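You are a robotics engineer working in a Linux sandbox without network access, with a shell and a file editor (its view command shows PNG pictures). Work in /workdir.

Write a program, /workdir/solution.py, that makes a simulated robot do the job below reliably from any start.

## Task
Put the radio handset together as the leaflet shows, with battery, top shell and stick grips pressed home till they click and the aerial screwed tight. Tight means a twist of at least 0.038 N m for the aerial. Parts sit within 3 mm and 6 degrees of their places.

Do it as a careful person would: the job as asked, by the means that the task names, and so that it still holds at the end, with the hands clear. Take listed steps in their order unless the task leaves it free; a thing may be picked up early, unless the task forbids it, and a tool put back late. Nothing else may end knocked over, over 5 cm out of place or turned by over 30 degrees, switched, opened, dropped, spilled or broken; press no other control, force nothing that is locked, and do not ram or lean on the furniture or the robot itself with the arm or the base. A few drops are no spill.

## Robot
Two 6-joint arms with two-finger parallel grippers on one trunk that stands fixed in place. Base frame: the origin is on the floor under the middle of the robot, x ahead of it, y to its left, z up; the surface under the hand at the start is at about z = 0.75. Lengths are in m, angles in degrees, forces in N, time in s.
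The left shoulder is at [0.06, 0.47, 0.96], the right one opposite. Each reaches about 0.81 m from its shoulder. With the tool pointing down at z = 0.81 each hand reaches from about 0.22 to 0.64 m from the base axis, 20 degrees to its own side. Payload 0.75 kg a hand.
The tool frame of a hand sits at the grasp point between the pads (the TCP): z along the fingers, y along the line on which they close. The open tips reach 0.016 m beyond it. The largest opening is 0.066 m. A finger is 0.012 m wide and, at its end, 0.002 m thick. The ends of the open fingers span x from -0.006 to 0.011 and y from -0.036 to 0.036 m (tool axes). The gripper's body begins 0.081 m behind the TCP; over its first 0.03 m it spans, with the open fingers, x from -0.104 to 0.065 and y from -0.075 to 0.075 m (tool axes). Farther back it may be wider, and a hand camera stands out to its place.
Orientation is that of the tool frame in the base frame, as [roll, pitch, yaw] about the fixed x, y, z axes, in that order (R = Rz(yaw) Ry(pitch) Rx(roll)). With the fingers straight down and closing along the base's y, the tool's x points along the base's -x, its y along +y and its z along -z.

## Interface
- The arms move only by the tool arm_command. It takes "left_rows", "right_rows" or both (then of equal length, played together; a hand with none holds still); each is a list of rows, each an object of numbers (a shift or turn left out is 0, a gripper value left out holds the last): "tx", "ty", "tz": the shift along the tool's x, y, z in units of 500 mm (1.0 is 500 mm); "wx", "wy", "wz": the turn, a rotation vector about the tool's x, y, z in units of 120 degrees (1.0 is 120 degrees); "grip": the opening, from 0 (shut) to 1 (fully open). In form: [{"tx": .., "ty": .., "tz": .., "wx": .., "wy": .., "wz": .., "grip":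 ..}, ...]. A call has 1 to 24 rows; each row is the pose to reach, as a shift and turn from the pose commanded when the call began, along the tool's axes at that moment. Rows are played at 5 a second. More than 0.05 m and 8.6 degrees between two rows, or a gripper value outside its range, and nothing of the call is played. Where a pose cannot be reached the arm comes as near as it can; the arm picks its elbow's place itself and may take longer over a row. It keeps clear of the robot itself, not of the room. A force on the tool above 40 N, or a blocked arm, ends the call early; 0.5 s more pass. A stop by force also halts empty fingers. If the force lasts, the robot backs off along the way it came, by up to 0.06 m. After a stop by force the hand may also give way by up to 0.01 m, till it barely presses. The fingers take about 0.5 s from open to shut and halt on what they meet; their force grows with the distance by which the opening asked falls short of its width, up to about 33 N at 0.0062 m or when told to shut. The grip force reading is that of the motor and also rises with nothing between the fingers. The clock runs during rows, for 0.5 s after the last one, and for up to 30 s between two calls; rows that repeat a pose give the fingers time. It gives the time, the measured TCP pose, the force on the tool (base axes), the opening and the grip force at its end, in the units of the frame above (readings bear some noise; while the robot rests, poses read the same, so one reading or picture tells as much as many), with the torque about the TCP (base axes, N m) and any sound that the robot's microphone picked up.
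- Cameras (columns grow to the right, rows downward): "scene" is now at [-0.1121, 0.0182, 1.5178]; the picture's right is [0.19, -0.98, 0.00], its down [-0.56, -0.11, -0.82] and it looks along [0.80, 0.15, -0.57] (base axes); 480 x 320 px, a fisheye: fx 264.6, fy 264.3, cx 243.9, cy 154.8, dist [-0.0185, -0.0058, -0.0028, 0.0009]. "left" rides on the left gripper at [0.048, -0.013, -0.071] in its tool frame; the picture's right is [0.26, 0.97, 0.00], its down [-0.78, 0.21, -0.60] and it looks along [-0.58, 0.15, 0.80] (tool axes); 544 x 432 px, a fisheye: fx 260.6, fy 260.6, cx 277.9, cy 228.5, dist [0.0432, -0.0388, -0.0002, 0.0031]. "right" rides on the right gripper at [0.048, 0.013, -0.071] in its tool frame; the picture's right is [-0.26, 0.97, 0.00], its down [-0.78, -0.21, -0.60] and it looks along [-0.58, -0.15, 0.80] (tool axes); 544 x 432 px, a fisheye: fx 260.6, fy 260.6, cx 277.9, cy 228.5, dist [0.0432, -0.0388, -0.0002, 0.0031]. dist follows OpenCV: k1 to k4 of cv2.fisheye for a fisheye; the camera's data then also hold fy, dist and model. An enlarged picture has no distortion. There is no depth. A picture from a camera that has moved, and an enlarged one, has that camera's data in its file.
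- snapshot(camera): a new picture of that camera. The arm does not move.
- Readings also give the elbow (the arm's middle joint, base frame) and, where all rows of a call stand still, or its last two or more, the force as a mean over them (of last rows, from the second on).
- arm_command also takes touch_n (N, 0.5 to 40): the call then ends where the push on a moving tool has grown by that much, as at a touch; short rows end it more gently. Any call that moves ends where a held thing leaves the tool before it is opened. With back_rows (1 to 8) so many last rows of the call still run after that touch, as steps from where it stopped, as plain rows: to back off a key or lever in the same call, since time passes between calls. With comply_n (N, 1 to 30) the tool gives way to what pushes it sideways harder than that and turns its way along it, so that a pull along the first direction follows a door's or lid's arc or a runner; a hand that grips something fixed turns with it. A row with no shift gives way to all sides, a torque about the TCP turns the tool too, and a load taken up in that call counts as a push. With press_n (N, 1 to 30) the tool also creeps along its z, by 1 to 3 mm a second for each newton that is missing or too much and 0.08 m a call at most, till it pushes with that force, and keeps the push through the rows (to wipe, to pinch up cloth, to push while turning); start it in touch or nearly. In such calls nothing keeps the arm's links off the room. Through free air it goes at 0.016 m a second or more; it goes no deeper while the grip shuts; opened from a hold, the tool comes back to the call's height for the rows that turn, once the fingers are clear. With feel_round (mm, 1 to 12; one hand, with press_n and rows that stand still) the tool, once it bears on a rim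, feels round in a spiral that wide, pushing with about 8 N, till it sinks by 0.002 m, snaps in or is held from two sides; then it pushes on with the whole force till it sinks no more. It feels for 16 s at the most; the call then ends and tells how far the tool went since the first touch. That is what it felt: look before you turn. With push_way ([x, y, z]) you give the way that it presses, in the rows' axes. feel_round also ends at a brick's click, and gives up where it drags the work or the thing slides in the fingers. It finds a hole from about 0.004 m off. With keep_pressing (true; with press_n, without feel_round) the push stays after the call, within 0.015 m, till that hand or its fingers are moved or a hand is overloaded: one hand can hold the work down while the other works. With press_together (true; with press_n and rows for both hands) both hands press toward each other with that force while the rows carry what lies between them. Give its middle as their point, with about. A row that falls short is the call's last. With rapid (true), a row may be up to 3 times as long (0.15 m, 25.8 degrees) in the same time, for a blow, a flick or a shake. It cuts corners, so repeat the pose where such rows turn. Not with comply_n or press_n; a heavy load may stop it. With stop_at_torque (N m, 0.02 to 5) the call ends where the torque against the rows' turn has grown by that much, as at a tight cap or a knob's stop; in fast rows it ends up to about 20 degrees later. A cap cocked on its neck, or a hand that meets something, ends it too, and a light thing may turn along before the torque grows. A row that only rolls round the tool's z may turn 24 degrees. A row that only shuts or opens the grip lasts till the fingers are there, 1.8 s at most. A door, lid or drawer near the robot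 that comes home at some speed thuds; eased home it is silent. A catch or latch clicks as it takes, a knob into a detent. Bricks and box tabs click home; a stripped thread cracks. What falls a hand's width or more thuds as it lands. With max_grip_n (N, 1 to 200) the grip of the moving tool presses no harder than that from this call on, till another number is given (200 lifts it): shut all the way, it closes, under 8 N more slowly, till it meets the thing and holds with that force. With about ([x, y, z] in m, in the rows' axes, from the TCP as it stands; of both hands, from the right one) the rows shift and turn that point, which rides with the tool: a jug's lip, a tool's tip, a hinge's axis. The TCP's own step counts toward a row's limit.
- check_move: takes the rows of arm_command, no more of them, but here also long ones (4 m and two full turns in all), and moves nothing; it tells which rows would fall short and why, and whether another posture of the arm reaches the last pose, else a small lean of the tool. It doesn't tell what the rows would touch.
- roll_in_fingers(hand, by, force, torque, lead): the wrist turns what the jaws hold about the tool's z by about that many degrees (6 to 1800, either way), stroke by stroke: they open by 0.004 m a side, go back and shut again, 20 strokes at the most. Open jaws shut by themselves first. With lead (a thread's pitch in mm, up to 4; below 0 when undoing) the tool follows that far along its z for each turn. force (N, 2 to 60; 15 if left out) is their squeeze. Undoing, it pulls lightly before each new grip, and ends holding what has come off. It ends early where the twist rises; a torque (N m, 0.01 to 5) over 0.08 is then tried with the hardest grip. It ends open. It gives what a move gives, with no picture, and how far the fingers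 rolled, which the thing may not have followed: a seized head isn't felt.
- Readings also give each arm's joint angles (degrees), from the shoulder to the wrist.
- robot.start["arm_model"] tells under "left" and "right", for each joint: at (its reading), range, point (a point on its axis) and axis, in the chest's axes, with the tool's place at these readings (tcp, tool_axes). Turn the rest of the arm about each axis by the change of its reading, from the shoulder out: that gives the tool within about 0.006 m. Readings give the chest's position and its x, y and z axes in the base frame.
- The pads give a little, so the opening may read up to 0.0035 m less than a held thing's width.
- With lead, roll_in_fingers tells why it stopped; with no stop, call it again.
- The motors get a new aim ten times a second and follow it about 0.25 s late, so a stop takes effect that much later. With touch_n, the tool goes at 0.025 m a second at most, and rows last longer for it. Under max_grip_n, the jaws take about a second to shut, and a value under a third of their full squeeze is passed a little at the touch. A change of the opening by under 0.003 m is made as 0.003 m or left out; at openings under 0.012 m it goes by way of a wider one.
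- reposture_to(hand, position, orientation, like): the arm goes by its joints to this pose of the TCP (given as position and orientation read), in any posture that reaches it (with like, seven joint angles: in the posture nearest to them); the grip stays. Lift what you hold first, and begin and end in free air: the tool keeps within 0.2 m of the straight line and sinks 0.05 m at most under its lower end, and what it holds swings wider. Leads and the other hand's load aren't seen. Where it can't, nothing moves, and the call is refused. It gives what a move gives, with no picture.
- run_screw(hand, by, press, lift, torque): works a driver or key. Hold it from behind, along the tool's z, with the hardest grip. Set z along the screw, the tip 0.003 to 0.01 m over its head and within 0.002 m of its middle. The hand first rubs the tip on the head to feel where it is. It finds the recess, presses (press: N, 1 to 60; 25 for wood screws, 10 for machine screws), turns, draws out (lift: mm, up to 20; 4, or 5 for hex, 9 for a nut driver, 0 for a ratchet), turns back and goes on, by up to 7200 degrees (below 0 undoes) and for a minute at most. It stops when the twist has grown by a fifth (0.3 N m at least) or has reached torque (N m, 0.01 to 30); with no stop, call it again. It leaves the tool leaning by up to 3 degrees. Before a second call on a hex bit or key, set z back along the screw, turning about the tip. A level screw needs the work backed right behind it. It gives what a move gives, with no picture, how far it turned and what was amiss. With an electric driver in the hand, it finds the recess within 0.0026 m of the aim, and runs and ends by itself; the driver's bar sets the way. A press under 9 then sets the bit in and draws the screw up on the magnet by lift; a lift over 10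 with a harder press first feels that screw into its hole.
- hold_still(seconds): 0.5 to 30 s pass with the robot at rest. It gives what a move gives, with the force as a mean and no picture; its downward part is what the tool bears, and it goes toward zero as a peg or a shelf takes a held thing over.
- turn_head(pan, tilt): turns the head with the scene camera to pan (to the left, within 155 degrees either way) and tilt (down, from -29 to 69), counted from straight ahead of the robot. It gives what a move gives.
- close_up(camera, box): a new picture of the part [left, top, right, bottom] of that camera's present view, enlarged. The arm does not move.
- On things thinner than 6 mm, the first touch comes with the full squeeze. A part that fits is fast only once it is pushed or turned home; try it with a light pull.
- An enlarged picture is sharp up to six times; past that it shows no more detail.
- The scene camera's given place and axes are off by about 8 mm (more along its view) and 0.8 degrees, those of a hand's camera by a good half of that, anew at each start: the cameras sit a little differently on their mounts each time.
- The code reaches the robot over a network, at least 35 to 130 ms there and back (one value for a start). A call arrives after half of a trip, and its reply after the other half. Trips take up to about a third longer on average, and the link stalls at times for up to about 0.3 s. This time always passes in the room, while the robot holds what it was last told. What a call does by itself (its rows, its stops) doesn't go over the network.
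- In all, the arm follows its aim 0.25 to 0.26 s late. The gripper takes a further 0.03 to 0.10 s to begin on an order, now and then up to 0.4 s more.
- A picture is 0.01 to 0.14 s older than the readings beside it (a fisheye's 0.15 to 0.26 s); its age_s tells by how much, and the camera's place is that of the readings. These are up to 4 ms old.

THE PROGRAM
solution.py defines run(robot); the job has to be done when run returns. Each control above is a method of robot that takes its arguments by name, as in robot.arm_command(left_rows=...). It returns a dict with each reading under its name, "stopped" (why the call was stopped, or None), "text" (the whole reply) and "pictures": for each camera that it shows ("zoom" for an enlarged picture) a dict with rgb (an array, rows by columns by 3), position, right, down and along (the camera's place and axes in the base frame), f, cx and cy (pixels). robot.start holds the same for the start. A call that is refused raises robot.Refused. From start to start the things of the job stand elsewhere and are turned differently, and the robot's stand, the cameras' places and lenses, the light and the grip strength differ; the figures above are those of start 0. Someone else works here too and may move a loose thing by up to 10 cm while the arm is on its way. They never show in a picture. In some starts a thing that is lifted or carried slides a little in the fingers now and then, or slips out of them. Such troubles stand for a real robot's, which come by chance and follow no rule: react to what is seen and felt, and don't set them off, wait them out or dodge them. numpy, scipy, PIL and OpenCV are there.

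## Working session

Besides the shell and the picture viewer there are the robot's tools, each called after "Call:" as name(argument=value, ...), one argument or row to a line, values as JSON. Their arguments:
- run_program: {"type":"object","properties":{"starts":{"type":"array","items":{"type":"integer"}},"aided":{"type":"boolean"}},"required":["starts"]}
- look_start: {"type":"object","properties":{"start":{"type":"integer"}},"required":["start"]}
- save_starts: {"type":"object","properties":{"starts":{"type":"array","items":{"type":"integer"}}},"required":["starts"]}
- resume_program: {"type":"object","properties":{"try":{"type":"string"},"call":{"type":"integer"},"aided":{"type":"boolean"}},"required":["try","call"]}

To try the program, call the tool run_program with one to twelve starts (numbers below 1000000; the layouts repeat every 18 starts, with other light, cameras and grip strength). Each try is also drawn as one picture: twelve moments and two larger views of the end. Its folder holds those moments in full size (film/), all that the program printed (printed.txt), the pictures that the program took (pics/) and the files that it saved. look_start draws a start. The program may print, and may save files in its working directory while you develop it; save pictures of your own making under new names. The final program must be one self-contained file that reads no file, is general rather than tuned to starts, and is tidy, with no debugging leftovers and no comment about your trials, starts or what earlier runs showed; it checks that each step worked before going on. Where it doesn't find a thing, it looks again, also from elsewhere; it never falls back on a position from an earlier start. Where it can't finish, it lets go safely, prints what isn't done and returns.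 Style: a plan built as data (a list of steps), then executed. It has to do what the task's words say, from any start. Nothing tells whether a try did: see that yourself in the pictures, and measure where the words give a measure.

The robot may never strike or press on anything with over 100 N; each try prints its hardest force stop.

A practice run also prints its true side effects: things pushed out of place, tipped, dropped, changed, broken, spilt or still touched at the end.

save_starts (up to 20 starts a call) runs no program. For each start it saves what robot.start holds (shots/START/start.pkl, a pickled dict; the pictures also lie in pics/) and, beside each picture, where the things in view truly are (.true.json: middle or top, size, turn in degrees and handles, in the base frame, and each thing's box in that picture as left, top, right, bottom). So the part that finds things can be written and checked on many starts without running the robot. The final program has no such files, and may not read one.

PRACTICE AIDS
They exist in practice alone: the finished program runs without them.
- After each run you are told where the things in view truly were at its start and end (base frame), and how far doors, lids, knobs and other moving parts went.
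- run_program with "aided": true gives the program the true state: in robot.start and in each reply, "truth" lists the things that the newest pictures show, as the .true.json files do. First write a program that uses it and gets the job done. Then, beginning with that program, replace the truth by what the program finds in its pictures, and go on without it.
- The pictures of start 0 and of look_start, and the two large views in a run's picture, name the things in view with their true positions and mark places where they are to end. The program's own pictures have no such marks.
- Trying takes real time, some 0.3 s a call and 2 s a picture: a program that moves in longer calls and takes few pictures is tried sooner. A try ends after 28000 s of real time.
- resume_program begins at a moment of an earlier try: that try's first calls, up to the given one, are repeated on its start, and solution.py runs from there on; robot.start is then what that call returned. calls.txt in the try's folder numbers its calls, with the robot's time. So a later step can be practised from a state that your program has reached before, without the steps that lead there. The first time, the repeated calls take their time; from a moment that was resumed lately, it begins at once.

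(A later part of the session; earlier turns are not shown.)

```bash
cd /workdir/dev; cat plan.py; cat world.py
```

```text
from arm import *


# ---------------------------------------------------------------- what goes where

UP = np.array([0.0, 0.0, 1.0])


@dataclass(eq=False)
class Part:
    """A loose part and how to handle it. Lengths are in mm, in the part's own axes; the fingers close along its x."""
    name: str
    shape: Shape
    tint: tuple             # its red, green and blue as shares of those of the board's wood
    blanks: list            # boxes within which it has another colour
    width: float            # between the fingers
    pinches: list           # where the fingers hold it, with the side (1 or -1 along y) on which the camera is
    leans: range            # how far the hand may lean about the closing axis, in degrees
    rests: list             # roll and pitch in which it can lie, the upright first
    is_round: bool = False
    pose: np.ndarray = field(default=None, repr=False)

    def __post_init__(self):
        self.corners = np.concatenate(self.shape.corners)
        self.middle = (self.corners.min(0) + self.corners.max(0)) / 2
        self.cloud = np.r_[self.corners, self.shape.edges(np.ones(3))[0][::3]]
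        body = self.corners[self.corners[:, 2] < 0.025]
        self.centre, self.area = (body.min(0) + body.max(0)) / 2, np.prod(np.sort(np.ptp(body, axis=0))[1:])
        self.overhangs = np.ptp(body, axis=0).max() > 0.06
        self.attitudes = [rpy(*rest, yaw) for rest in self.rests for yaw in range(0, 360, 360 if self.is_round and rest[0] % 180 == 0 else 15)]
        self.spins = np.array([pose(R=rpy(yaw=a)) for a in range(0, 360, 15 if self.is_round else 360)])
        self.holds = np.array([pose(np.array(point) * MM, rpy(lean) @ rpy(yaw=-90 * side) @ DOWN) @ pose(-PAD)
                               for point, side in self.pinches for lean in self.leans])
        self.hold_costs = np.repeat([0.15 * (k // 2) for k in range(len(self.pinches))], len(self.leans))

    def resting(self, R, spot):
        """The pose in which the part lies, turned by R, with its middle over the spot."""
        return pose(spot - np.r_[(R @ self.middle)[:2], (self.corners @ R[2]).min()], R)

    def squared(self, T):
        """For a round part, the same pose with its x axis level."""
        if not self.is_round:
            return T
        axis = T[:3, 2]
        x = unit(np.cross(UP, axis) if abs(axis[2]) < 0.98 else np.cross((0, 1, 0), axis))
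        return pose(T[:3, 3], np.c_[x, np.cross(axis, x), axis])

    def coloured(self, T, shot, pixels):
        """At which of the pixels the part at pose T would show its colour."""
        eye = carry(inv(T), shot.T[:3, 3])
        rays = shot.ray(pixels) @ T[:3, :3] * 2
        shares = self.shape.first_hits(eye, eye + rays)
        points = (eye + np.minimum(shares, 1)[:, None] * rays) / MM
        return np.all([shares < 1] + [((points < low) | (points > high)).any(1) for low, high in self.blanks], axis=0)


def both_sides(*points):
    return [(point, side) for point in points for side in (1, -1)]


def stick_grip(name):
    shape = round_shape([(4.65, 0), (4.65, 8.9), (7.5, 8.9), (7.5, 16.45), (6, 18)])
    return Part(name, shape, (1.2, 1.28, 0.55), [], 15, [((0, 0, 13), 1)], range(-180, 180, 5), [(0, 0), (90, 0), (180, 0)], True)


def loose_parts():
    button = round_shape([(7.5, 0.2), (7.5, 1.7), (5.75, 1.8), (5.75, 6.8), (5.75, 16.8), (4.5, 18)])
    aerial = round_shape([(5.9, 0), (5.9, 21.6), (2.9, 25.9), (2, 25.9), (2, 111), (3.3, 111), (3.3, 115.5), (0.9, 117)], (0, 3, 5, 6))
    holes = [((-r, y - r, 13), (r, y + r, 15)) for y, r in ((2, 8.8), (-21, 5.6), (-44, 8.8))]
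    parts = [
        Part("battery", battery_shape(), (0.3, 1.0, 0.92), [((-15, 11.85, -1), (15, 25, 18))], 26,
             both_sides((0, -1, 9), (0, -7, 9), (0, 5, 9)), range(-180, 180, 5), [(0, 0), (180, 0), (0, 90), (0, -90), (90, 0)]),
        Part("circuit board", circuit_board_shape(), (0.24, 0.71, 0.62), [((-20, -40, 1.7), (20, 40, 30))], 19,
             [((-1.9, 23.5, 8), -1), ((-1.9, -23.5, 8), 1)], range(-35, 36, 5), [(0, 0)]),
        Part("lamp button", button, (1.3, 0.85, 0.44), [], 11.5, [((0, 0, 11), 1)], range(-180, 180, 5), [(0, 0), (96.5, 0), (180, 0)], True),
        Part("top shell", top_shell_shape(), (1.0, 0.36, 0.44), holes + [((-15, 17.2, 13), (15, 73.2, 15))], 54,
             both_sides(*[(0, y, 7.5) for y in (-5, -20, 10, -35, 25, 40)]), range(-35, 36, 5), [(0, 0)]),
        stick_grip("first stick grip"),
        stick_grip("second stick grip"),
        Part("aerial", aerial, (0.23, 0.25, 0.3), [((-9, -9, 25), (9, 9, 120))], 4,
             [((0, 0, 34), 1)], range(-110, 111, 5), [(0, 0), (91.3, 0)], True),
    ]
    return {part.name: part for part in parts}


# ---------------------------------------------------------------- room to move

BODY = body_points()


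class Relief:
    """The height of everything on the table, grown sideways by several margins."""
    CELL, CORNER, MARGINS = 0.002, np.array([0.0, -0.8]), (0, 2, 7, 13)

    def __init__(self, things, fixture):
        self.heights = np.full((450, 800), TABLE, np.float32)
        self.heights[:60, 220:580] = 1.15
        for shape, T in things:
            for corners, planes in zip(shape.corners, shape.solids):
                self.stamp(carry(T, corners), planes @ inv(T))
        self.grown = [cv2.dilate(self.heights, cv2.getStructuringElement(cv2.MORPH_ELLIPSE, (2 * m + 1,) * 2)) for m in self.MARGINS]
        self.far_edge = fixture[0, 3] + BOARD[:, 0].max() * MM

    def stamp(self, corners, planes):
        mask = np.zeros(self.heights.shape, np.uint8)
        cells = ((corners[:, :2] - self.CORNER) / self.CELL).astype(np.int32)
        cv2.fillConvexPoly(mask, cv2.convexHull(np.ascontiguousarray(cells[:, ::-1])), 1)
        i, j = np.nonzero(mask)
        roof = planes[planes[:, 2] > 0.2]
        top = -(((np.c_[i, j] + 0.5) * self.CELL + self.CORNER) @ roof[:, :2].T + roof[:, 3]) / roof[:, 2]
        self.heights[i, j] = np.maximum(self.heights[i, j], top.min(1, initial=corners[:, 2].max()))

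    def within_bounds(self, spot):
        return 0.1 < spot[0] < self.far_edge + 0.13 and abs(spot[1]) < 0.6

    def room(self, poses, points, margin):
        """How high the lowest of the points lies over what is under it, for each pose."""
        x, y, z = np.moveaxis(poses[..., :3, :3] @ points.T + poses[..., :3, 3:], -2, 0)
        i, j = (np.clip(((v - c) / self.CELL).astype(int), 0, n - 1) for v, c, n in zip((x, y), self.CORNER, self.heights.shape))
        return (z - self.grown[margin][i, j]).min(-1)

    def intrusion(self, poses):
        """How far the hand's body dips among whatever stands behind the board."""
        x, _, z = np.moveaxis(poses[..., :3, :3] @ BODY.T + poses[..., :3, 3:], -2, 0)
        return np.maximum(np.minimum(x - self.far_edge - 0.03, TABLE + 0.1 - z).max(-1), 0)


def within_reach(arm, T):
    """The pose, drawn in level toward the shoulder if the arm cannot stretch so far."""
    wrist, most = arm.linkage.wrist(inv(step(arm.errors[0])) @ T), 0.98 * (arm.linkage.upper + arm.linkage.fore)
    excess = np.linalg.norm(wrist[:2]) - math.sqrt(most ** 2 - wrist[2] ** 2)
    return shifted(T, -max(excess, 0) * unit(wrist * (1, 1, 0)))


def route(arm, goal, relief, points, lowest):
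    """Joint angles for a way up, across and down to the goal, as low as leaves the points of the tool frame room."""
    start, ways = arm.tool, []
    for height in np.arange(max(min(start[2, 3], goal[2, 3]), lowest), 1.07, 0.02):
        for back in (0, 0.05, 0.1):
            up, over = (within_reach(arm, shifted(T, (-back, 0, max(height - T[2, 3], 0)))) for T in (start, goal))
            rise = arm.line(up)
            cross = arm.line(over, start=rise[-1])
            path = rise + cross + arm.line(goal, start=cross[-1])
            wide, tight = (np.array([arm.tool_at(q) for q in part]) for part in (rise[-1:] + cross, path))
            ways.append((min(relief.room(wide, points, 3).min() - 0.015, relief.room(tight, points, 1).min()), path))
            if ways[-1][0] > 0:
                return path
    return max(ways, key=lambda way: way[0])[1]


def beyond(value, limit, scale):
    return (np.maximum(value - limit, 0) / scale) ** 2


def strain(arm, tools):
    """How awkward the poses are for the arm's joints; infinite where they are out of reach."""
    q = np.degrees(arm.joints_for(tools))
    elbow, roll, pitch, spin = q[..., 2] - math.degrees(arm.linkage.bend), np.abs(q[..., 3]), q[..., 4], np.abs(q[..., 5])
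    cost = beyond(-elbow, -45, 15) + beyond(elbow, 125, 10) + beyond(pitch, 105, 10) + beyond(-pitch, -40, 12) + beyond(spin, 140, 25)
    return np.where((elbow > 16) & (elbow < 150) & (pitch > 15) & (pitch < 120) & (roll < 110) & (spin < 168), cost, np.inf)


def approach_height(part, T):
    """How far over its grasp the hand is when it looks at the part."""
    return max(0.04, carry(T, part.corners)[:, 2].max() - carry(T, np.array(part.pinches[0][0]) * MM)[2] + 0.02)


def grasps(arm, part, T, relief, lift, opening, guided=False):
    """For each hold of the part at pose T, what its best tool pose costs, and that pose."""
    tools = (part.squared(T) @ part.spins)[:, None] @ part.holds
    lean = np.degrees(np.arccos(np.clip(-tools[..., 2, 2], -1, 1)))
    cost = np.where((lean < 66) & (np.abs(tools[..., 2, 1]) < 0.45), (lean / 30) ** 2 + 10 * (np.abs(tools[..., 2, 1]) - np.abs(tools[..., 2, 1]).min()), np.inf)
    able = np.isfinite(cost)
    cost[able] += strain(arm, tools[able]) + 0.3 * strain(arm, pose(lift * UP) @ tools[able])
    able = np.isfinite(cost)
    if able.any():
        fingers = finger_points(opening)
        tight, near = (relief.room(tools[able], fingers, margin) for margin in (0, 1))
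        body, wide = (relief.room(tools[able], BODY, margin) for margin in (2, 3))
        crowding = (not guided) * np.minimum(beyond(-near, -0.002, 0.002), 1.5) + np.minimum(beyond(-wide, -0.012, 0.008), 1.5)
        cost[able] += np.where((tight > 0) & (body > 0.003), crowding + relief.intrusion(tools[able]) / 0.01, np.inf)
    cost += 0.03 * np.abs(arm.joints_for(tools)[..., 5])
    best, holds = cost.argmin(0), np.arange(len(part.holds))
    return cost[best, holds], tools[best, holds]


def pick_opening(part):
    return min(part.width * MM + 0.016, OPENING)


def release_opening(part):
    return min(part.width * MM + 0.008, OPENING)


def rest_poses(part, fixture, relief):
    """Poses in which the part could be set down on free spots of the board."""
    spots = [carry(fixture, (x, y, 0)) for x in (-0.12, -0.09, -0.065, 0.07, 0.1) for y in np.arange(-0.2, 0.21, 0.05)]
    poses = []
    for k, rest in enumerate(part.rests):
        if k and part.name != "lamp button" and part.pose[2, 2] > -0.5:
            continue
        for yaw in range(0, 360, 360 if part.is_round and rest[0] % 180 == 0 else 30):
            poses += [part.resting(rpy(*rest, yaw), spot) for spot in spots]
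    poses = np.array(poses)
    local = (inv(fixture) @ poses)[:, :2] @ np.c_[part.corners, np.ones(len(part.corners))].T / MM
    on_board = ((local > BOARD.min(0)[:, None] + 4) & (local < BOARD.max(0)[:, None] - 4)).all((1, 2))
    return poses[on_board & (relief.room(poses, part.cloud, 2) > -0.001)]


@dataclass
class Move:
    """One carry: the arm takes the part with the tool at pick, and leaves the part at goal with the tool at place."""
    arm: Arm
    pick: np.ndarray
    place: np.ndarray
    goal: np.ndarray
    last: bool
    cost: float


RELAY_COST = 4.0


def next_move(arms, part, seat, entry, fixture, relief):
    """The first carry of the cheapest way to the seat, which may lead over one or two rests on the board."""
    def table(T, lift, opening, guided=False):
        found = [grasps(arm, part, T, relief, lift, opening, guided) for arm in arms]
        return np.concatenate([cost + part.hold_costs / 2 for cost, _ in found]), np.concatenate([tools for _, tools in found])

    def move(way, goal, places, last):
        k = int(way.argmin())
        return Move(arms[k // len(part.holds)], picks[k], places[k], goal, last, way[k]) if np.isfinite(way[k]) else None

    start, picks = table(part.pose, approach_height(part, part.pose), pick_opening(part))
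    end, places = table(seat, entry + 0.025, release_opening(part), True)
    direct = start + 1.5 * end
    rests = rest_poses(part, fixture, relief) if direct.min() > RELAY_COST and np.isfinite(start).any() else []
    if not len(rests):
        return move(direct, seat, places, True)
    tables = [table(T, approach_height(part, T), pick_opening(part)) for T in rests]
    costs = np.array([cost for cost, _ in tables])
    to_go = (costs + 1.5 * end).min(1) + RELAY_COST
    to_go = np.minimum(to_go, (costs + (costs + to_go[:, None]).min(0)).min(1) + RELAY_COST)
    ways = start + costs + to_go[:, None]
    k = ways.min(1).argmin()
    return move(direct, seat, places, True) if direct.min() <= ways[k].min() else move(ways[k], rests[k], tables[k][1], False)
from plan import *


# ---------------------------------------------------------------- finding things

WOODS = [(1, 1, 1), (0.7, 0.63, 0.39), (0.85, 0.65, 0.48)]


def block(xs, ys, zs):
    return np.array([(x, y, z) for x in xs for y in ys for z in zs])


def wood_colour(shots, fixture):
    """The colour that the board has in these pictures of one camera."""
    spots = carry(fixture, block(np.linspace(-0.13, 0.11, 25), np.linspace(-0.25, 0.25, 50), (0,)))
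    colours = np.concatenate([shot.sample(shot.project(spots)[None])[0][shot.inside(shot.project(spots))] for shot in shots])
    return np.median(colours[colours[:, 1] >= np.median(colours[:, 1]) * 0.75], axis=0)


def tinted(shot, tint):
    """Where the picture has this tint, lit or in shade."""
    shares = shot.smooth / shot.wood
    likeness = unit(shares) @ unit(tint)
    brightness = np.linalg.norm(shares, axis=-1) / np.linalg.norm(tint)
    rivals = np.max([unit(shares) @ unit(other) for other in WOODS], axis=0)
    dark = max(tint) < 0.5
    return (likeness > (0.97 if dark else np.maximum(rivals, 0.98))) & (brightness > 0.27) & (brightness < 1.5)


def landed(part, T, eye, ground):
    """The pose at which the part meets the ground when it is slid along the line of sight."""
    sight = unit(carry(T, part.middle) - eye)
    trials = pose(R=T[:3, :3]) + np.zeros((200, 1, 1))
    trials[:, :3, 3] = T[:3, 3] + np.linspace(-0.06, 0.04, 200)[:, None] * sight
    return trials[(ground.room(trials, part.cloud, 0) < 0.0002).argmax()]


def levelled(part, T):
    """The pose without a small tilt, which a part that lies flat cannot have."""
    up = T[2, :3]
    rest = max((rpy(*rest)[2] for rest in part.rests), key=lambda axis: axis @ up)
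    lying = rest if abs(rest[2]) > 0.5 or not part.is_round else np.r_[unit(up[:2]) * np.linalg.norm(rest[:2]), rest[2]]
    if lying @ up < math.cos(math.radians(3.5 if part.overhangs else 10)):
        return T
    return T @ pose(part.centre, turn(np.cross(lying, up))) @ pose(-part.centre)


def grid_over(part, T, shot):
    """Pixels that cover the part at pose T, and the area that each stands for."""
    corners = shot.project(carry(T, part.corners))
    low, high = np.maximum(corners.min(0), 0), np.minimum(corners.max(0), shot.size - 1)
    pitch = max(1, int(math.sqrt(np.prod(np.maximum(high - low, 0)) / 1500) + 0.5))
    pixels = np.stack(np.meshgrid(*[np.arange(int(a), b, pitch, dtype=int) for a, b in zip(low, high)]), -1).reshape(-1, 2)
    return pixels[part.coloured(T, shot, pixels)], pitch ** 2


def shows(part, T, shot):
    """The share of the part at pose T that has its colour in the picture."""
    pixels, _ = grid_over(part, T, shot)
    return tinted(shot, part.tint)[pixels[:, 1], pixels[:, 0]].mean() if len(pixels) > 10 else 0.0


def overlap(part, T, shot, patch):
    """How well the part at pose T matches a patch of its colour, from 0 to 1."""
    pixels, area = grid_over(part, T, shot)
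    common = patch[pixels[:, 1], pixels[:, 0]].sum() * area
    return common / max(len(pixels) * area + patch.sum() - common, 1)


def patches(part, shot, ground):
    """The patches of the part's colour that could be the part."""
    mask = tinted(shot, part.tint)
    scale = shot.f / (shot.T[2, 3] - TABLE) * abs(shot.T[2, 2])
    joined = cv2.morphologyEx(mask.astype(np.uint8), cv2.MORPH_CLOSE, np.ones((2 * int(0.002 * scale) + 1,) * 2))
    count, labels, stats, centres = cv2.connectedComponentsWithStats(joined)
    for k in range(1, count):
        spot = shot.on_level(centres[k], TABLE + 0.022)
        area = stats[k, cv2.CC_STAT_AREA] * (np.linalg.norm(spot - shot.T[:3, 3]) / shot.f) ** 2
        if 0.25 < area / part.area < 2 and ground.within_bounds(spot):
            yield mask & (labels == k)


def identify(part, shot, patch, ground):
    """The score and pose of the part's best fit to a patch."""
    eye, centre = shot.T[:3, 3], np.argwhere(patch).mean(0)[::-1]
    spot, guesses = shot.on_level(centre, TABLE + 0.022), []
    for R in part.attitudes:
        T = landed(part, pose(spot - R @ part.centre, R), eye, ground)
        pixels, _ = grid_over(part, T, shot)
        if len(pixels):
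            T = shifted(T, spot - shot.on_level(pixels.mean(0), TABLE + 0.022))
            guesses.append((overlap(part, T, shot, patch), T))
    fits = [(0.0, None)]
    for _, guess in sorted(guesses, key=lambda g: -g[0])[:6]:
        for scales in ((4, 2, 1), (2, 1)):
            T, share, _ = refine(part.shape, guess, [shot], stiffness=belief(3, 6 if part.overhangs else 2, 10), scales=scales)
            fits.append((share * overlap(part, T, shot, patch), T))
    score, T = max(fits, key=lambda f: f[0])
    return score, T if T is None else landed(part, T, eye, ground)


class Bench:
    """What is where on the table. The lower shell, as the head camera finds it, fixes the frame for both arms."""

    def __init__(self, rig):
        self.rig, self.parts, self.seated = rig, loose_parts(), []
        self.board, self.pegs, self.handset, self.leaflet = board_shape(), pegs_shape(), lower_shell_shape(), []
        self.head = self.fixture = self.wood = None
        self.correction = np.eye(4)

    def look(self, points, margin=0):
        picture = self.rig.enlarge("scene", self.head, points, margin)
        return Shot(picture, self.correction @ camera_pose(picture), self.wood)

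    def halves(self, fixture):
        return [self.look(carry(fixture, block((-0.2, 0.2), ys, (0,)))) for ys in ((-0.08, 0.36), (-0.42, 0.06))]

    def find_fixture(self, pan, tilt):
        """Find the board and the leaflet with the head turned this way."""
        self.rig.call("turn_head", pan=pan, tilt=tilt)
        self.head, self.correction = camera_pose(self.rig.call("snapshot", camera="scene")["pictures"]["scene"]), np.eye(4)
        wide, height = self.look(block((0.2, 0.75), (-0.5, 0.7), (TABLE, 1.0))), TABLE + BOARD_HEIGHT * MM
        T = sweep(self.board, wide, np.arange(0.27, 0.6, 0.006), np.arange(-0.25, 0.25, 0.006), height, range(-30, 31, 3))
        T = locate(self.board, T, [wide], stiffness=belief(12, 1, 3))[0]
        T, share, _ = locate(Shape().add(self.board, np.eye(4)).add(self.handset, np.eye(4)), T, self.halves(T), stiffness=belief(12, 1, 3))
        if share < 0.5:
            return False
        eye = wide.T[:3, 3]
        upright = pose(eye, turn(np.cross(T[:3, 2], UP))) @ pose(-eye)
        self.correction = pose((height - (upright @ T)[2, 3]) * UP) @ upright
        self.fixture, wide.T = self.correction @ T, self.correction @ wide.T
        self.wood, shape = wood_colour([wide], self.fixture), leaflet_shape()
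        xs, ys = self.fixture[0, 3] + np.arange(0.18, 0.36, 0.006), self.fixture[1, 3] + np.arange(0.2, 0.55, 0.006)
        self.leaflet = [(shape, sweep(shape, wide, xs, ys, TABLE, range(-16, 17, 2)))]
        return True

    def ground(self):
        return Relief([(self.board, self.fixture), (self.handset, self.fixture)], self.fixture)

    def loose(self):
        return [part for part in self.parts.values() if part not in self.seated]

    def relief(self, without=None):
        things = [(shape, self.fixture) for shape in (self.board, self.pegs, self.handset)] + self.leaflet
        return Relief(things + [(p.shape, p.pose) for p in self.loose() if p is not without and p.pose is not None], self.fixture)

    def sightings(self, part, shots, ground):
        """Scores and poses of what may be the part, best first, leaving out what is known to be another part."""
        others = [carry(p.pose, p.centre) for p in self.parts.values() if p is not part and p.pose is not None]
        found = [identify(part, shot, patch, ground) for shot in shots for patch in patches(part, shot, ground)]
        found = [(score, T) for score, T in found if score > 0.15 and all(np.linalg.norm(carry(T, part.centre) - p) > 0.009 for p in others)]
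        return sorted(found, key=lambda f: -f[0])

    def find(self, part, shots, look):
        """Find the part in the pictures and confirm it in a closer one."""
        ground, part.pose = self.ground(), None
        for _, rough in self.sightings(part, shots, ground)[:3]:
            for score, T in self.sightings(part, [look(carry(rough, part.corners), 5)], ground):
                if score > 0.4 and np.linalg.norm(carry(T, part.centre) - carry(rough, part.centre)) < 0.04:
                    part.pose = part.squared(levelled(part, T))
                    return True
        return False

    def survey(self, wanted):
        """Find the wanted part, and every other loose part that is not where it was last seen."""
        shots = self.halves(self.fixture)
        for part in self.loose():
            if part is wanted or part.pose is None or max(shows(part, part.pose, shot) for shot in shots) < 0.4:
                part.pose = None
        for part in sorted(self.loose(), key=lambda p: (p is wanted, -p.area)):
            if part.pose is None:
                self.find(part, shots, self.look)
        return wanted.pose is not None

    def seat(self, part, place):
        part.pose = self.fixture @ place
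        self.handset.add(part.shape, place)
        self.seated.append(part)
```

```bash
cd /workdir/dev; cat job.py; cat dbg.py x2.py build.py fits.py truth.py t17.py; cat dv.py
```

```text
from world import *


# ---------------------------------------------------------------- handling

class Failure(Exception):
    """A move did not work and has to be begun anew."""


def raised(T, height):
    return shifted(T, height * UP)


class Hand:
    """An arm at work on the bench."""

    def __init__(self, arm, bench):
        self.arm, self.bench = arm, bench
        self.rest = pose((0.23, 0.49 if arm.side == "left" else -0.49, 1.05), DOWN)
        self.part = self.held = None

    def travel(self, goal, lowest=0.0):
        arm = self.arm
        points = np.r_[BODY, finger_points(arm.opening), carry(self.held, self.part.cloud) if self.part else np.zeros((0, 3))]
        if not arm.follow(route(arm, goal, self.bench.relief(self.part), points, lowest)):
            raise Failure("the arm was stopped on its way")

    def go(self, goal, pace=0.5):
        if not self.arm.follow(self.arm.line(goal, pace)):
            raise Failure("the arm was stopped on its way")

    def park(self):
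        if np.linalg.norm(gap(self.arm.tool, self.rest)[:3]) > 0.05:
            self.travel(self.rest, 0.95)

    def screens(self):
        """What the hand hides from its own camera."""
        tool = self.arm.tool
        return [(fingers_shape(self.arm.reading("width") + 0.001), tool, 0.001)] + ([(self.part.shape, tool @ self.held, 0.001)] if self.part else [])

    def viewpoint(self, target, distance, spin):
        """The easiest pose for the arm from which its camera has the target in view, with the wrist turned by spin."""
        arm = self.arm
        away = np.cross(unit((target - arm.linkage.shoulder) * (1, 1, 0)), UP)
        eye, sight = arm.mount[:3, 3], arm.mount[:3, :3] @ unit((0, -0.35, 1))
        heading = math.degrees(math.atan2(away[0], -away[1]))
        turns = [turn(away * math.radians(lean)) @ rpy(yaw=heading + spin) @ DOWN for lean in range(0, 50, 5)]
        tools = np.array([pose(target - R @ (eye + distance * sight), R) for R in turns])
        return tools[(strain(arm, tools) + 0.1 * np.arange(len(tools))).argmin()]

    def calibrate(self):
        """Find where the camera sits from the fingers, and the errors of the arm's readings from views of the handset."""
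        arm, bench = self.arm, self.bench
        arm.opening, shots = 0.03, []
        for spin, distance in ((0, 0.24), (75, 0.2), (-75, 0.2), (0, 0.18)):
            self.travel(self.viewpoint(carry(bench.fixture, (0, 0, 0.01)), distance, spin), 0.93)
            if not arm.sightings:
                self.find_fingers()
            shot = arm.look(carry(bench.fixture, block((-0.06, 0.06), (-0.11, 0.11), (0,))), 20)
            seen, share, _ = locate(bench.handset, bench.fixture, [shot], self.screens(), 0.035, (-5, -2.5, 0, 2.5, 5), (0.94, 1, 1.06), belief(20, 4))
            if share > 0.4:
                arm.calibrate(seen, bench.fixture)
                shot.T = bench.fixture @ inv(seen) @ shot.T
                shots.append(shot)
        if len(arm.sightings) < 2:
            raise Failure("the hand's camera does not find the handset")
        arm.wood = wood_colour(shots, bench.fixture)

    def find_fingers(self):
        arm = self.arm
        fingers, tool = fingers_shape(arm.reading("width")), arm.tool
        shot = arm.look(carry(tool, fingers.points), 25)
        seen, share, _ = locate(fingers, tool, [shot], reach=0.012, stiffness=belief(5, 0.4))
        if share > 0.4:
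            arm.mount = inv(seen) @ shot.T

    def sight(self, part, guess, reach):
        """Where the hand's camera sees a part that lies near the guess."""
        shot = self.arm.look(carry(guess, part.corners), 12 + 2000 * reach)
        rolls = (0,) if part.is_round and abs(guess[2, 2]) > 0.9 else (-6, 0, 6)
        seen, share, _ = locate(part.shape, guess, [shot], self.screens(), reach, rolls, (0.94, 1, 1.06), belief((15, 15, 6), 3 if part.overhangs else 0.2, 10))
        if share + min(shows(part, seen, shot), 0.3) < 0.7:
            raise Failure(f"the {part.name} is not where it was")
        return seen

    def pick(self, part, move):
        arm = self.arm
        hold, height = inv(part.pose) @ move.pick, approach_height(part, part.pose)
        arm.opening = pick_opening(part)
        self.travel(raised(move.pick, height), 0.93)
        seen = self.sight(part, part.pose, 0.02)
        self.go(raised(seen @ hold, height - 0.018))
        seen = self.sight(part, seen, 0.005)
        self.go(seen @ hold, 0.25)
        if np.linalg.norm(arm.miss(seen @ hold, PAD)) > 0.0012:
            arm.nudge(seen @ hold, PAD)
        width = arm.grip(0)
        if not -0.005 < width - part.width * MM < 0.002:
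            raise Failure(f"the fingers did not close on the {part.name}")
        self.part, self.held = part, inv(arm.tool) @ seen
        self.go(raised(arm.tool, height), 0.3)

    def watch(self, target, reach):
        """From one picture, where the held part is in the fingers and where the handset is."""
        arm, part, bench = self.arm, self.part, self.bench
        tool = arm.tool
        shot = arm.look(np.r_[carry(tool @ self.held, part.corners), carry(target, block((-0.04, 0.04), (-0.045, 0.045), (0,)))], 10)
        seen, share, _ = locate(part.shape, tool @ self.held, [shot], self.screens()[:1], 0.004, stiffness=belief((1, 2, 2), 3))
        if share < 0.35:
            raise Failure(f"the {part.name} is no longer in the fingers")
        self.held = inv(tool) @ seen
        return locate(bench.handset, self.fixture, [shot], self.screens(), reach, stiffness=belief(5, 1.5))[0]

    def tool_for(self, goal):
        """The tool's pose that brings the held part to the goal; a round part keeps its turn about its axis."""
        if self.part.is_round:
            now = self.arm.tool @ self.held
            goal = pose(goal[:3, 3], turn(np.cross(now[:3, 2], goal[:3, 2])) @ now[:3, :3])
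        return goal @ inv(self.held)

    def insert(self, step, move):
        arm, seat, entry = self.arm, pose(np.array(step.seat) * MM), step.entry * MM
        self.fixture = self.bench.fixture
        self.travel(raised(move.place, entry + 0.02))
        self.fixture = self.watch(self.fixture @ seat, 0.012)
        self.go(raised(self.tool_for(self.fixture @ seat), entry + 0.008), 0.3)
        self.fixture = self.watch(self.fixture @ seat, 0.004)
        self.go(raised(self.tool_for(self.fixture @ seat), entry + 0.004), 0.3)
        for _ in range(6):
            self.fixture = self.watch(self.fixture @ seat, 0.003)
            goal, point = self.tool_for(self.fixture @ seat), self.held[:3, 3]
            arm.steer(raised(goal, entry - 0.0005), point, 0.0004)
            arm.lower(point, -arm.miss(raised(goal, entry - 0.003), point)[2])
            if arm.miss(goal, point)[2] < 0.0015 - entry:
                arm.push(arm.q, point, [6, 9, 9])
            if arm.miss(goal, point)[2] > 0.0012 - entry:
                arm.nudge(goal, point, False)
            self.fixture = self.watch(self.fixture @ seat, 0.003)
            off = gap(self.fixture @ seat, arm.tool @ self.held)
            if off[2] < entry - 0.0015 or step.fix == "click" and np.linalg.norm(off[:2]) < 0.0012:
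                q, clicks = arm.q, arm.rig.clicks
                for force in ((12, 16, 20, 24, 28, 32, 36) if step.fix == "click" else (8,)):
                    if not arm.push(q, point, [force] * 3) or arm.rig.clicks > clicks:
                        break
                arm.send([arm.q + arm.bias] * 2)
                self.fixture = self.watch(self.fixture @ seat, 0.003)
                if arm.rig.clicks > clicks or gap(self.fixture @ seat, arm.tool @ self.held)[2] < 0.0015:
                    return
            self.go(raised(goal, entry + 0.004), 0.3)
        raise Failure(f"the {self.part.name} does not go into its place")

    def release(self, height):
        arm = self.arm
        arm.grip(release_opening(self.part))
        self.part = self.held = None
        self.go(raised(arm.tool, height), 0.3)


# ---------------------------------------------------------------- the job

@dataclass
class Step:
    part: str
    seat: tuple             # where the middle of its underside belongs, in mm in the lower shell's axes
    entry: float            # how far over the seat it first meets the handset
    fix: str


PLAN = [
    Step("battery", (0, 48.5, 2.8), 4.5, "click"),
    Step("circuit board", (0, -21, 10.8), 5.2, "lay"),
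    Step("lamp button", (0, -21, 14.9), 6.2, "lay"),
    Step("top shell", (0, 0, 13.7), 9.3, "click"),
    Step("first stick grip", (0, 2, 30), 10, "click"),
    Step("second stick grip", (0, -44, 30), 10, "click"),
    Step("aerial", (0, -69, 27.3), 7.3, "screw"),
]
import pickle,time,sys
np.set_printoptions(precision=1,suppress=True,linewidth=200)
FITS=[]; OUT=open('log.txt','w'); RIG=[None]
def say(*a): print('%6.1f'%(RIG[0].readings['time'] if RIG[0] else 0),*a,file=OUT,flush=True)
def g6(A,B): return gap(A,B)*([1e3]*3+[57.3]*3)
def pack(s): return {k:(list(v) if isinstance(v,list) else v) for k,v in vars(s).items()}
_locate=locate
def locate(shape,T,shots,screens=(),*a,**k):
    r=_locate(shape,T,shots,screens,*a,**k); who=sys._getframe(1).f_code.co_name
    s=shots[0]; FITS.append(dict(who=who,shape=pack(shape),guess=T,fit=r[0],share=r[1],screens=[(pack(a),b,c) for a,b,c in screens],rgb=cv2.imencode('.png',s.rgb)[1],f=s.f,cx=s.centre[0],cy=s.centre[1],T=s.T.copy(),time=RIG[0].readings['time']))
    if who!='watch': say('  fit',len(FITS)-1,who,'%.2f'%r[1],g6(T,r[0]))
    return r
_call=Rig.call
def call(self,name,**k):
    RIG[0]=self; r=_call(self,name,**k)
    extra=[l for l in r['text'].split('\n') if any(w in l.lower() for w in('sound','click','thud','crack','stop','short','heard','roll'))]
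    if extra: say('  TEXT',name,' / '.join(extra)[:400])
    return r
Rig.call=call
def wrap(cls,name,f):
    old=getattr(cls,name)
    def new(self,*a,**k):
        r=old(self,*a,**k); f(self,r,*a,**k); return r
    setattr(cls,name,new)
wrap(Arm,'nudge',lambda s,r,T,p,*a:say('    n' if not a else '    d',s.miss(T,p)*1e3))
wrap(Arm,'push',lambda s,r,q,p,f:say('    push',f[-1],r,(carry(s.tool,p)-carry(s.tool_at(q),p))*1e3,'F',np.array(s.reading('wrist_force'))))
wrap(Arm,'grip',lambda s,r,o,**k:say('  grip %.1f -> %.1f  %.1f N'%(o*1e3,r*1e3,s.reading('grip_force'))))
0 and wrap(Hand,'go',lambda s,r,T,*a:say('   go',g6(T,s.arm.tool)))
0 and wrap(Hand,'travel',lambda s,r,T,*a:say('   travel',s.arm.side,T[:3,3]*1e3,g6(T,s.arm.tool)))
wrap(Hand,'watch',lambda s,r,T,*a:say('  fit',len(FITS)-2,'%.2f %.2f'%(FITS[-2]['share'],FITS[-1]['share']),'part vs seat',g6(r@inv(s.fixture)@T,s.arm.tool@s.held),'in hand',s.held[:3,3]*1e3))
wrap(Bench,'find',lambda s,r,p,*a:say(' find',p.name,r and ((inv(s.fixture)@p.pose)[:3,3]*1e3,Rotation.from_matrix(p.pose[:3,:3]).as_euler('xyz',degrees=True))))
def dump(**k): pickle.dump(dict(fits=FITS,**k),open('log.pkl','wb'))

_follow=Arm.follow
def follow(s,path,free=True):
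    q=s.q; r=_follow(s,path,free)
    say('      J',s.side[0],'plan',(path[-1]-q)*1e3,'err',(s.q-path[-1])*1e3,'b',s.bias*1e3,'f',s.friction*1e3,int(free)); return r
Arm.follow=follow
wrap(Arm,'lower',lambda s,r,p,dd,*a:say('    lower %.1f short %.1f'%(dd*1e3,r*1e3)))
def run(robot):
    rig=Rig(robot); RIG[0]=rig; bench=Bench(rig); hands={a:Hand(a,bench) for a in rig.arms}
    try:
        for h in hands.values(): h.arm.follow(h.arm.line(h.rest))
        assert bench.find_fixture(0,52); say('fixture',bench.fixture[:3,3]*1e3,'leaflet',g6(bench.fixture,bench.leaflet[0][1]))
        for st in PLAN[:6]:
            part=bench.parts[st.part]; seat=pose(np.array(st.seat)*MM); say('=====',st.part)
            assert bench.survey(part)
            move=next_move(rig.arms,part,bench.fixture@seat,st.entry*MM,bench.fixture,bench.relief(part))
            h=hands[move.arm]; a=h.arm; say('move',a.side,move.last,move.cost,'lean',np.degrees(np.arccos(-move.pick[2,2])),np.degrees(np.arccos(-move.place[2,2])))
            if not move.last: break
            if not a.sightings: h.calibrate(); say('errors',a.errors.ravel()*1e3)
            h.pick(part,move); h.insert(st,move)
            h.release(0.04)
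            shot=a.look(carry(h.fixture@seat,np.r_[part.corners,block((-0.04,0.04),(-0.045,0.045),(0,))]),10)
            T=locate(part.shape,h.fixture@seat,[shot],h.screens()+[(bench.handset,h.fixture,-0.0005)],0.004,stiffness=belief(3,3))[0]
            Fx=locate(bench.handset,h.fixture,[shot],h.screens()+[(part.shape,T,0.001)],0.004,stiffness=belief(3,1.5))[0]
            say('RESULT',g6(Fx@seat,T))
            bench.seat(part,seat); h.park()
    except Failure as e: say('FAIL',e); print('FAIL',e)
    except Exception:
        import traceback; say(traceback.format_exc()[-900:]); print('CRASH')
    finally: dump()
import sys,re
parts=sys.argv[1:]
out=[]
for p in parts:
    t=open('/workdir/dev/'+p).read()
    t=re.sub(r'^from (geo|arm|models|shapes|world|plan|job|dv) import \*\n+','\n\n',t,flags=re.M)
    out.append(t.rstrip('\n')+'\n')
open('/workdir/solution.py','w').write(''.join(out))
from dv import *
import glob
def load(run): return pickle.load(open(glob.glob(f'/workdir/runs/{run}')[0]+'/log.pkl','rb'))
def unpack(d): s=Shape(); s.__dict__.update(d); return s
def parts_of(e):
    sh=Shot(dict(rgb=cv2.imdecode(e['rgb'],1),f=e['f'],cx=e['cx'],cy=e['cy']),e['T']); return unpack(e['shape']),sh,[(unpack(a),b,c) for a,b,c in e['screens']]
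if __name__=='__main__':
    L=load(sys.argv[1])['fits']; ims=[]
    for a in sys.argv[2:]:
        im=None
        for i in a.rstrip('r').split('+'):
            e=L[int(i)]; shape,sh,scr=parts_of(e); im=bright(sh.rgb,0.7) if a.endswith('r') else overlay(shape,e['fit'],sh,scr,k=1,img=im)
        if sh.rgb.shape[0]!=480: im=np.ascontiguousarray(im[::-1,::-1])
        cv2.putText(im,a+' '+e['who'],(3,14),0,0.5,(255,255,0)); ims.append(im)
    tile(ims,min(3,len(ims)),rot=False)
from dv import *
from world import *
NAMES={'block battery':'battery','circuit board':'circuit board','lamp button':'lamp button','top shell':'top shell','aerial':'aerial'}
class Fake: pass
def rig_of(k):
    r=Fake(); r.start=pickle.load(open(f'/workdir/shots/{k}/start.pkl','rb')); return Rig(r)
def things_of(k):
    import glob
    out=[]
    for kk in [j for j in (0,1,2,3,4,5,6,7,8,9,10,11,12,13,14,15,16,17,18,19,20,33,37,55,119,1000,5003,77777) if j%18==k%18]:
        for f in glob.glob(f'/workdir/shots/{kk}/pics/*.true.json'):
            for t in json.load(open(f))['things']:
                if not any(o['name']==t['name'] and np.linalg.norm(np.subtract(o['centre'],t['centre']))<0.005 for o in out): out.append(t)
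    return out
if __name__=='__main__':
    for k in range(18):
        th=things_of(k); S=[t for t in th if t['name']=='lower shell'][0]['centre']
        print(k,S[:2],'; '.join(f"{t['name'][:12]} {np.round((np.subtract(t['centre'],[S[0],S[1],0.764]))*1e3).astype(int).tolist()} y{t.get('yaw',0):.0f} t{t.get('tilt')}" for t in th if t['name'] in('block battery','lamp button','top shell','stick grip','radio handset leaflet')))
def poses_from(th,parts):
    S=[t for t in th if t['name']=='lower shell'][0]['centre']; F=pose([S[0],S[1],0.764]); grips=['first stick grip','second stick grip']; leaf=None
    for t in th:
        n=NAMES.get(t['name']) or (grips.pop(0) if t['name']=='stick grip' and grips else None)
        if 'leaflet' in t['name']: leaf=pose([*t['centre'][:2],0.75],rpy(yaw=t['yaw']+90))
        if not n: continue
        p=parts[n]; c=np.array(t['centre'])
        if p.is_round: R=rpy(yaw=t['yaw'])@rpy(-t['tilt']) if t['tilt']>20 else np.eye(3); R=rpy(yaw=t['yaw']-90)@rpy(0,t['tilt']) if t['tilt']>20 else R
        else:
            R=rpy(yaw=t['yaw']+90)
            if t['tilt']>2:
                d=np.array([0,-1.,0]) if c[0]-S[0]<0.1 else unit([1,-1,0]); R=R@rpy(-t['tilt']*np.sign(R[:,1]@d))
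        p.pose=pose(c-R@p.middle,R)
    return F,leaf
SEATS={'battery':((0,48.8,2.8),4.5),'circuit board':((0,-21,10.8),5.7),'lamp button':((0,-21,14.9),6.2),'top shell':((0,0,13.7),9.3),'first stick grip':((0,2,30),10),'second stick grip':((0,-44,30),10),'aerial':((0,-69,27.3),7.3)}
from truth import *
import time
def desc(m):
    f=lambda T:'%3.0f° yaw%4.0f e%3.0f'%(np.degrees(np.arccos(-T[2,2])),np.degrees(np.arctan2(-T[1,0],-T[0,0])),np.degrees(m.arm.joints_for(T)[2]-m.arm.linkage.bend))
    return f'{m.arm.side[0]} c{m.cost:4.1f} [{f(m.pick)}]->[{f(m.place)}]'+('' if m.last else ' RELAY %s t%.0f'%(((m.goal[:2,3]-F[:2,3])*1e3).round(),np.degrees(np.arccos(m.goal[2,2]))))
for k in (map(int,sys.argv[1:]) if sys.argv[1:] else range(18)):
    rig=rig_of(k); parts=loose_parts(); F,leaf=poses_from(things_of(k),parts)
    if leaf is None: leaf=pose(F[:3,3]+[0.24,0.375,-0.014])
    fixed=[(board_shape(),F),(pegs_shape(),F),(lower_shell_shape(),F),(leaflet_shape(),leaf)]
    print('--',k,F[:2,3])
    for n,p in parts.items():
        seat=F@pose(np.array(SEATS[n][0])*MM); out=[]; t=time.time()
        relief=Relief(fixed+[(o.shape,o.pose) for o in parts.values() if o is not p],F)
        for _ in range(4):
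            m=next_move(rig.arms,p,seat,SEATS[n][1]*MM,F,relief)
            if m is None: out.append('NONE'); break
            out.append(desc(m)); p.pose=m.goal
            if m.last: break
        p.pose=seat; print('  %-8s'%n[:8],' | '.join(out),'%.1fs'%(time.time()-t))
import sys,json,pickle
sys.path.insert(0,'/workdir/dev')
from geo import *
from PIL import Image
np.set_printoptions(precision=4,suppress=True,linewidth=170)
def loadpic(path):
    d=json.load(open(path+'.json')); d['rgb']=np.array(Image.open(path+'.png').convert('RGB')); return d
def overlay(shape,T,shot,screens=(),k=2,img=None,col=None):
    if img is None: img=cv2.resize((255*(shot.rgb/255.)**0.7).astype(np.uint8),None,fx=k,fy=k,interpolation=cv2.INTER_CUBIC)
    _,pts,px,nr=seen_edges(shape,T,shot,screens)
    if not len(px): return img
    pl,st=shot.edges_across(px,nr,3); miss,tr=nearest_edges(pl,st,0.8)
    for p,n,t in zip(px,nr,tr):
        c=(p+0.5)*k-0.5; d=n[::-1]*(-1,1)*1.5
        cv2.line(img,tuple(((c-d)*16).astype(int)),tuple(((c+d)*16).astype(int)),col or ((0,255,0) if t>0.3 else (255,0,255)),1,cv2.LINE_AA,4)
    return img
def tile(ims,cols,out='/workdir/m.png',rot=True):
    h=max(i.shape[0] for i in ims); w=max(i.shape[1] for i in ims)
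    M=np.zeros((h*((len(ims)+cols-1)//cols),w*cols,3),np.uint8)
    for k,i in enumerate(ims): M[(k//cols)*h:(k//cols)*h+i.shape[0],(k%cols)*w:(k%cols)*w+i.shape[1]]=i[::-1,::-1] if rot else i
    Image.fromarray(M).save(out)
def ortho(shots,T,z,xr,yr,s=8,grid=10):
    # rows: x decreasing, columns: y decreasing
    xs=np.arange(xr[1],xr[0],-1/s); ys=np.arange(yr[1],yr[0],-1/s)
    P=np.stack([np.tile(xs[:,None],(1,len(ys))),np.tile(ys[None],(len(xs),1)),np.full((len(xs),len(ys)),z)],-1)*MM
    out=np.zeros(P.shape,np.float32)
    for sh in shots:
        px=sh.project(carry(T,P)); m=sh.inside(px,1); out[m]=sh.sample(px)[m]
    out=(255*(out/255)**0.7).astype(np.uint8)
    for x in range(-200,200,grid):
        if xr[0]<x<xr[1]:
            r=int(round((xr[1]-x)*s)); out[r,::6]=(0,255,255); cv2.putText(out,str(x),(0,r),0,0.4,(255,255,0))
        if yr[0]<x<yr[1]:
            c=int(round((yr[1]-x)*s)); out[::6,c]=(0,255,255); cv2.putText(out,str(x),(c,10),0,0.4,(255,255,0))
    return out
def pnp(shot,obj,px,T0):
    from scipy.optimize import least_squares
    f=lambda x:(shot.project(carry(T0@step(x),np.array(obj)*MM))-px).ravel()
    r=least_squares(f,np.zeros(6)); return T0@step(r.x),np.abs(r.fun).max()
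def triang(shots,pxs,Ts):
    A=np.zeros((3,3)); b=np.zeros(3)
    for sh,p,T in zip(shots,pxs,Ts):
        d=T[:3,:3].T@sh.ray(p); o=carry(inv(T),sh.T[:3,3]); M=np.eye(3)-np.outer(d,d); A+=M; b+=M@o
    return np.linalg.solve(A,b)/MM
def mkshot(e,T=None):
    s=e['shot']; return Shot(dict(rgb=s['rgb'],f=s['f'],cx=s['cx'],cy=s['cy']),s['T'] if T is None else T)
def bright(rgb,g=0.45,k=1): return cv2.resize((255*(rgb/255.)**g).astype(np.uint8),None,fx=k,fy=k,interpolation=cv2.INTER_CUBIC)
def gridded(img,k,stepp=50):
    img=img.copy()
    for v in range(0,int(img.shape[0]/k),stepp):
        c=int((v+0.5)*k); img[c,::5]=(0,255,255); img[::5,c]=(0,255,255); cv2.putText(img,str(v),(c+2,12),0,0.4,(255,255,0)); cv2.putText(img,str(v),(2,c-2),0,0.4,(255,255,0))
    return img
```

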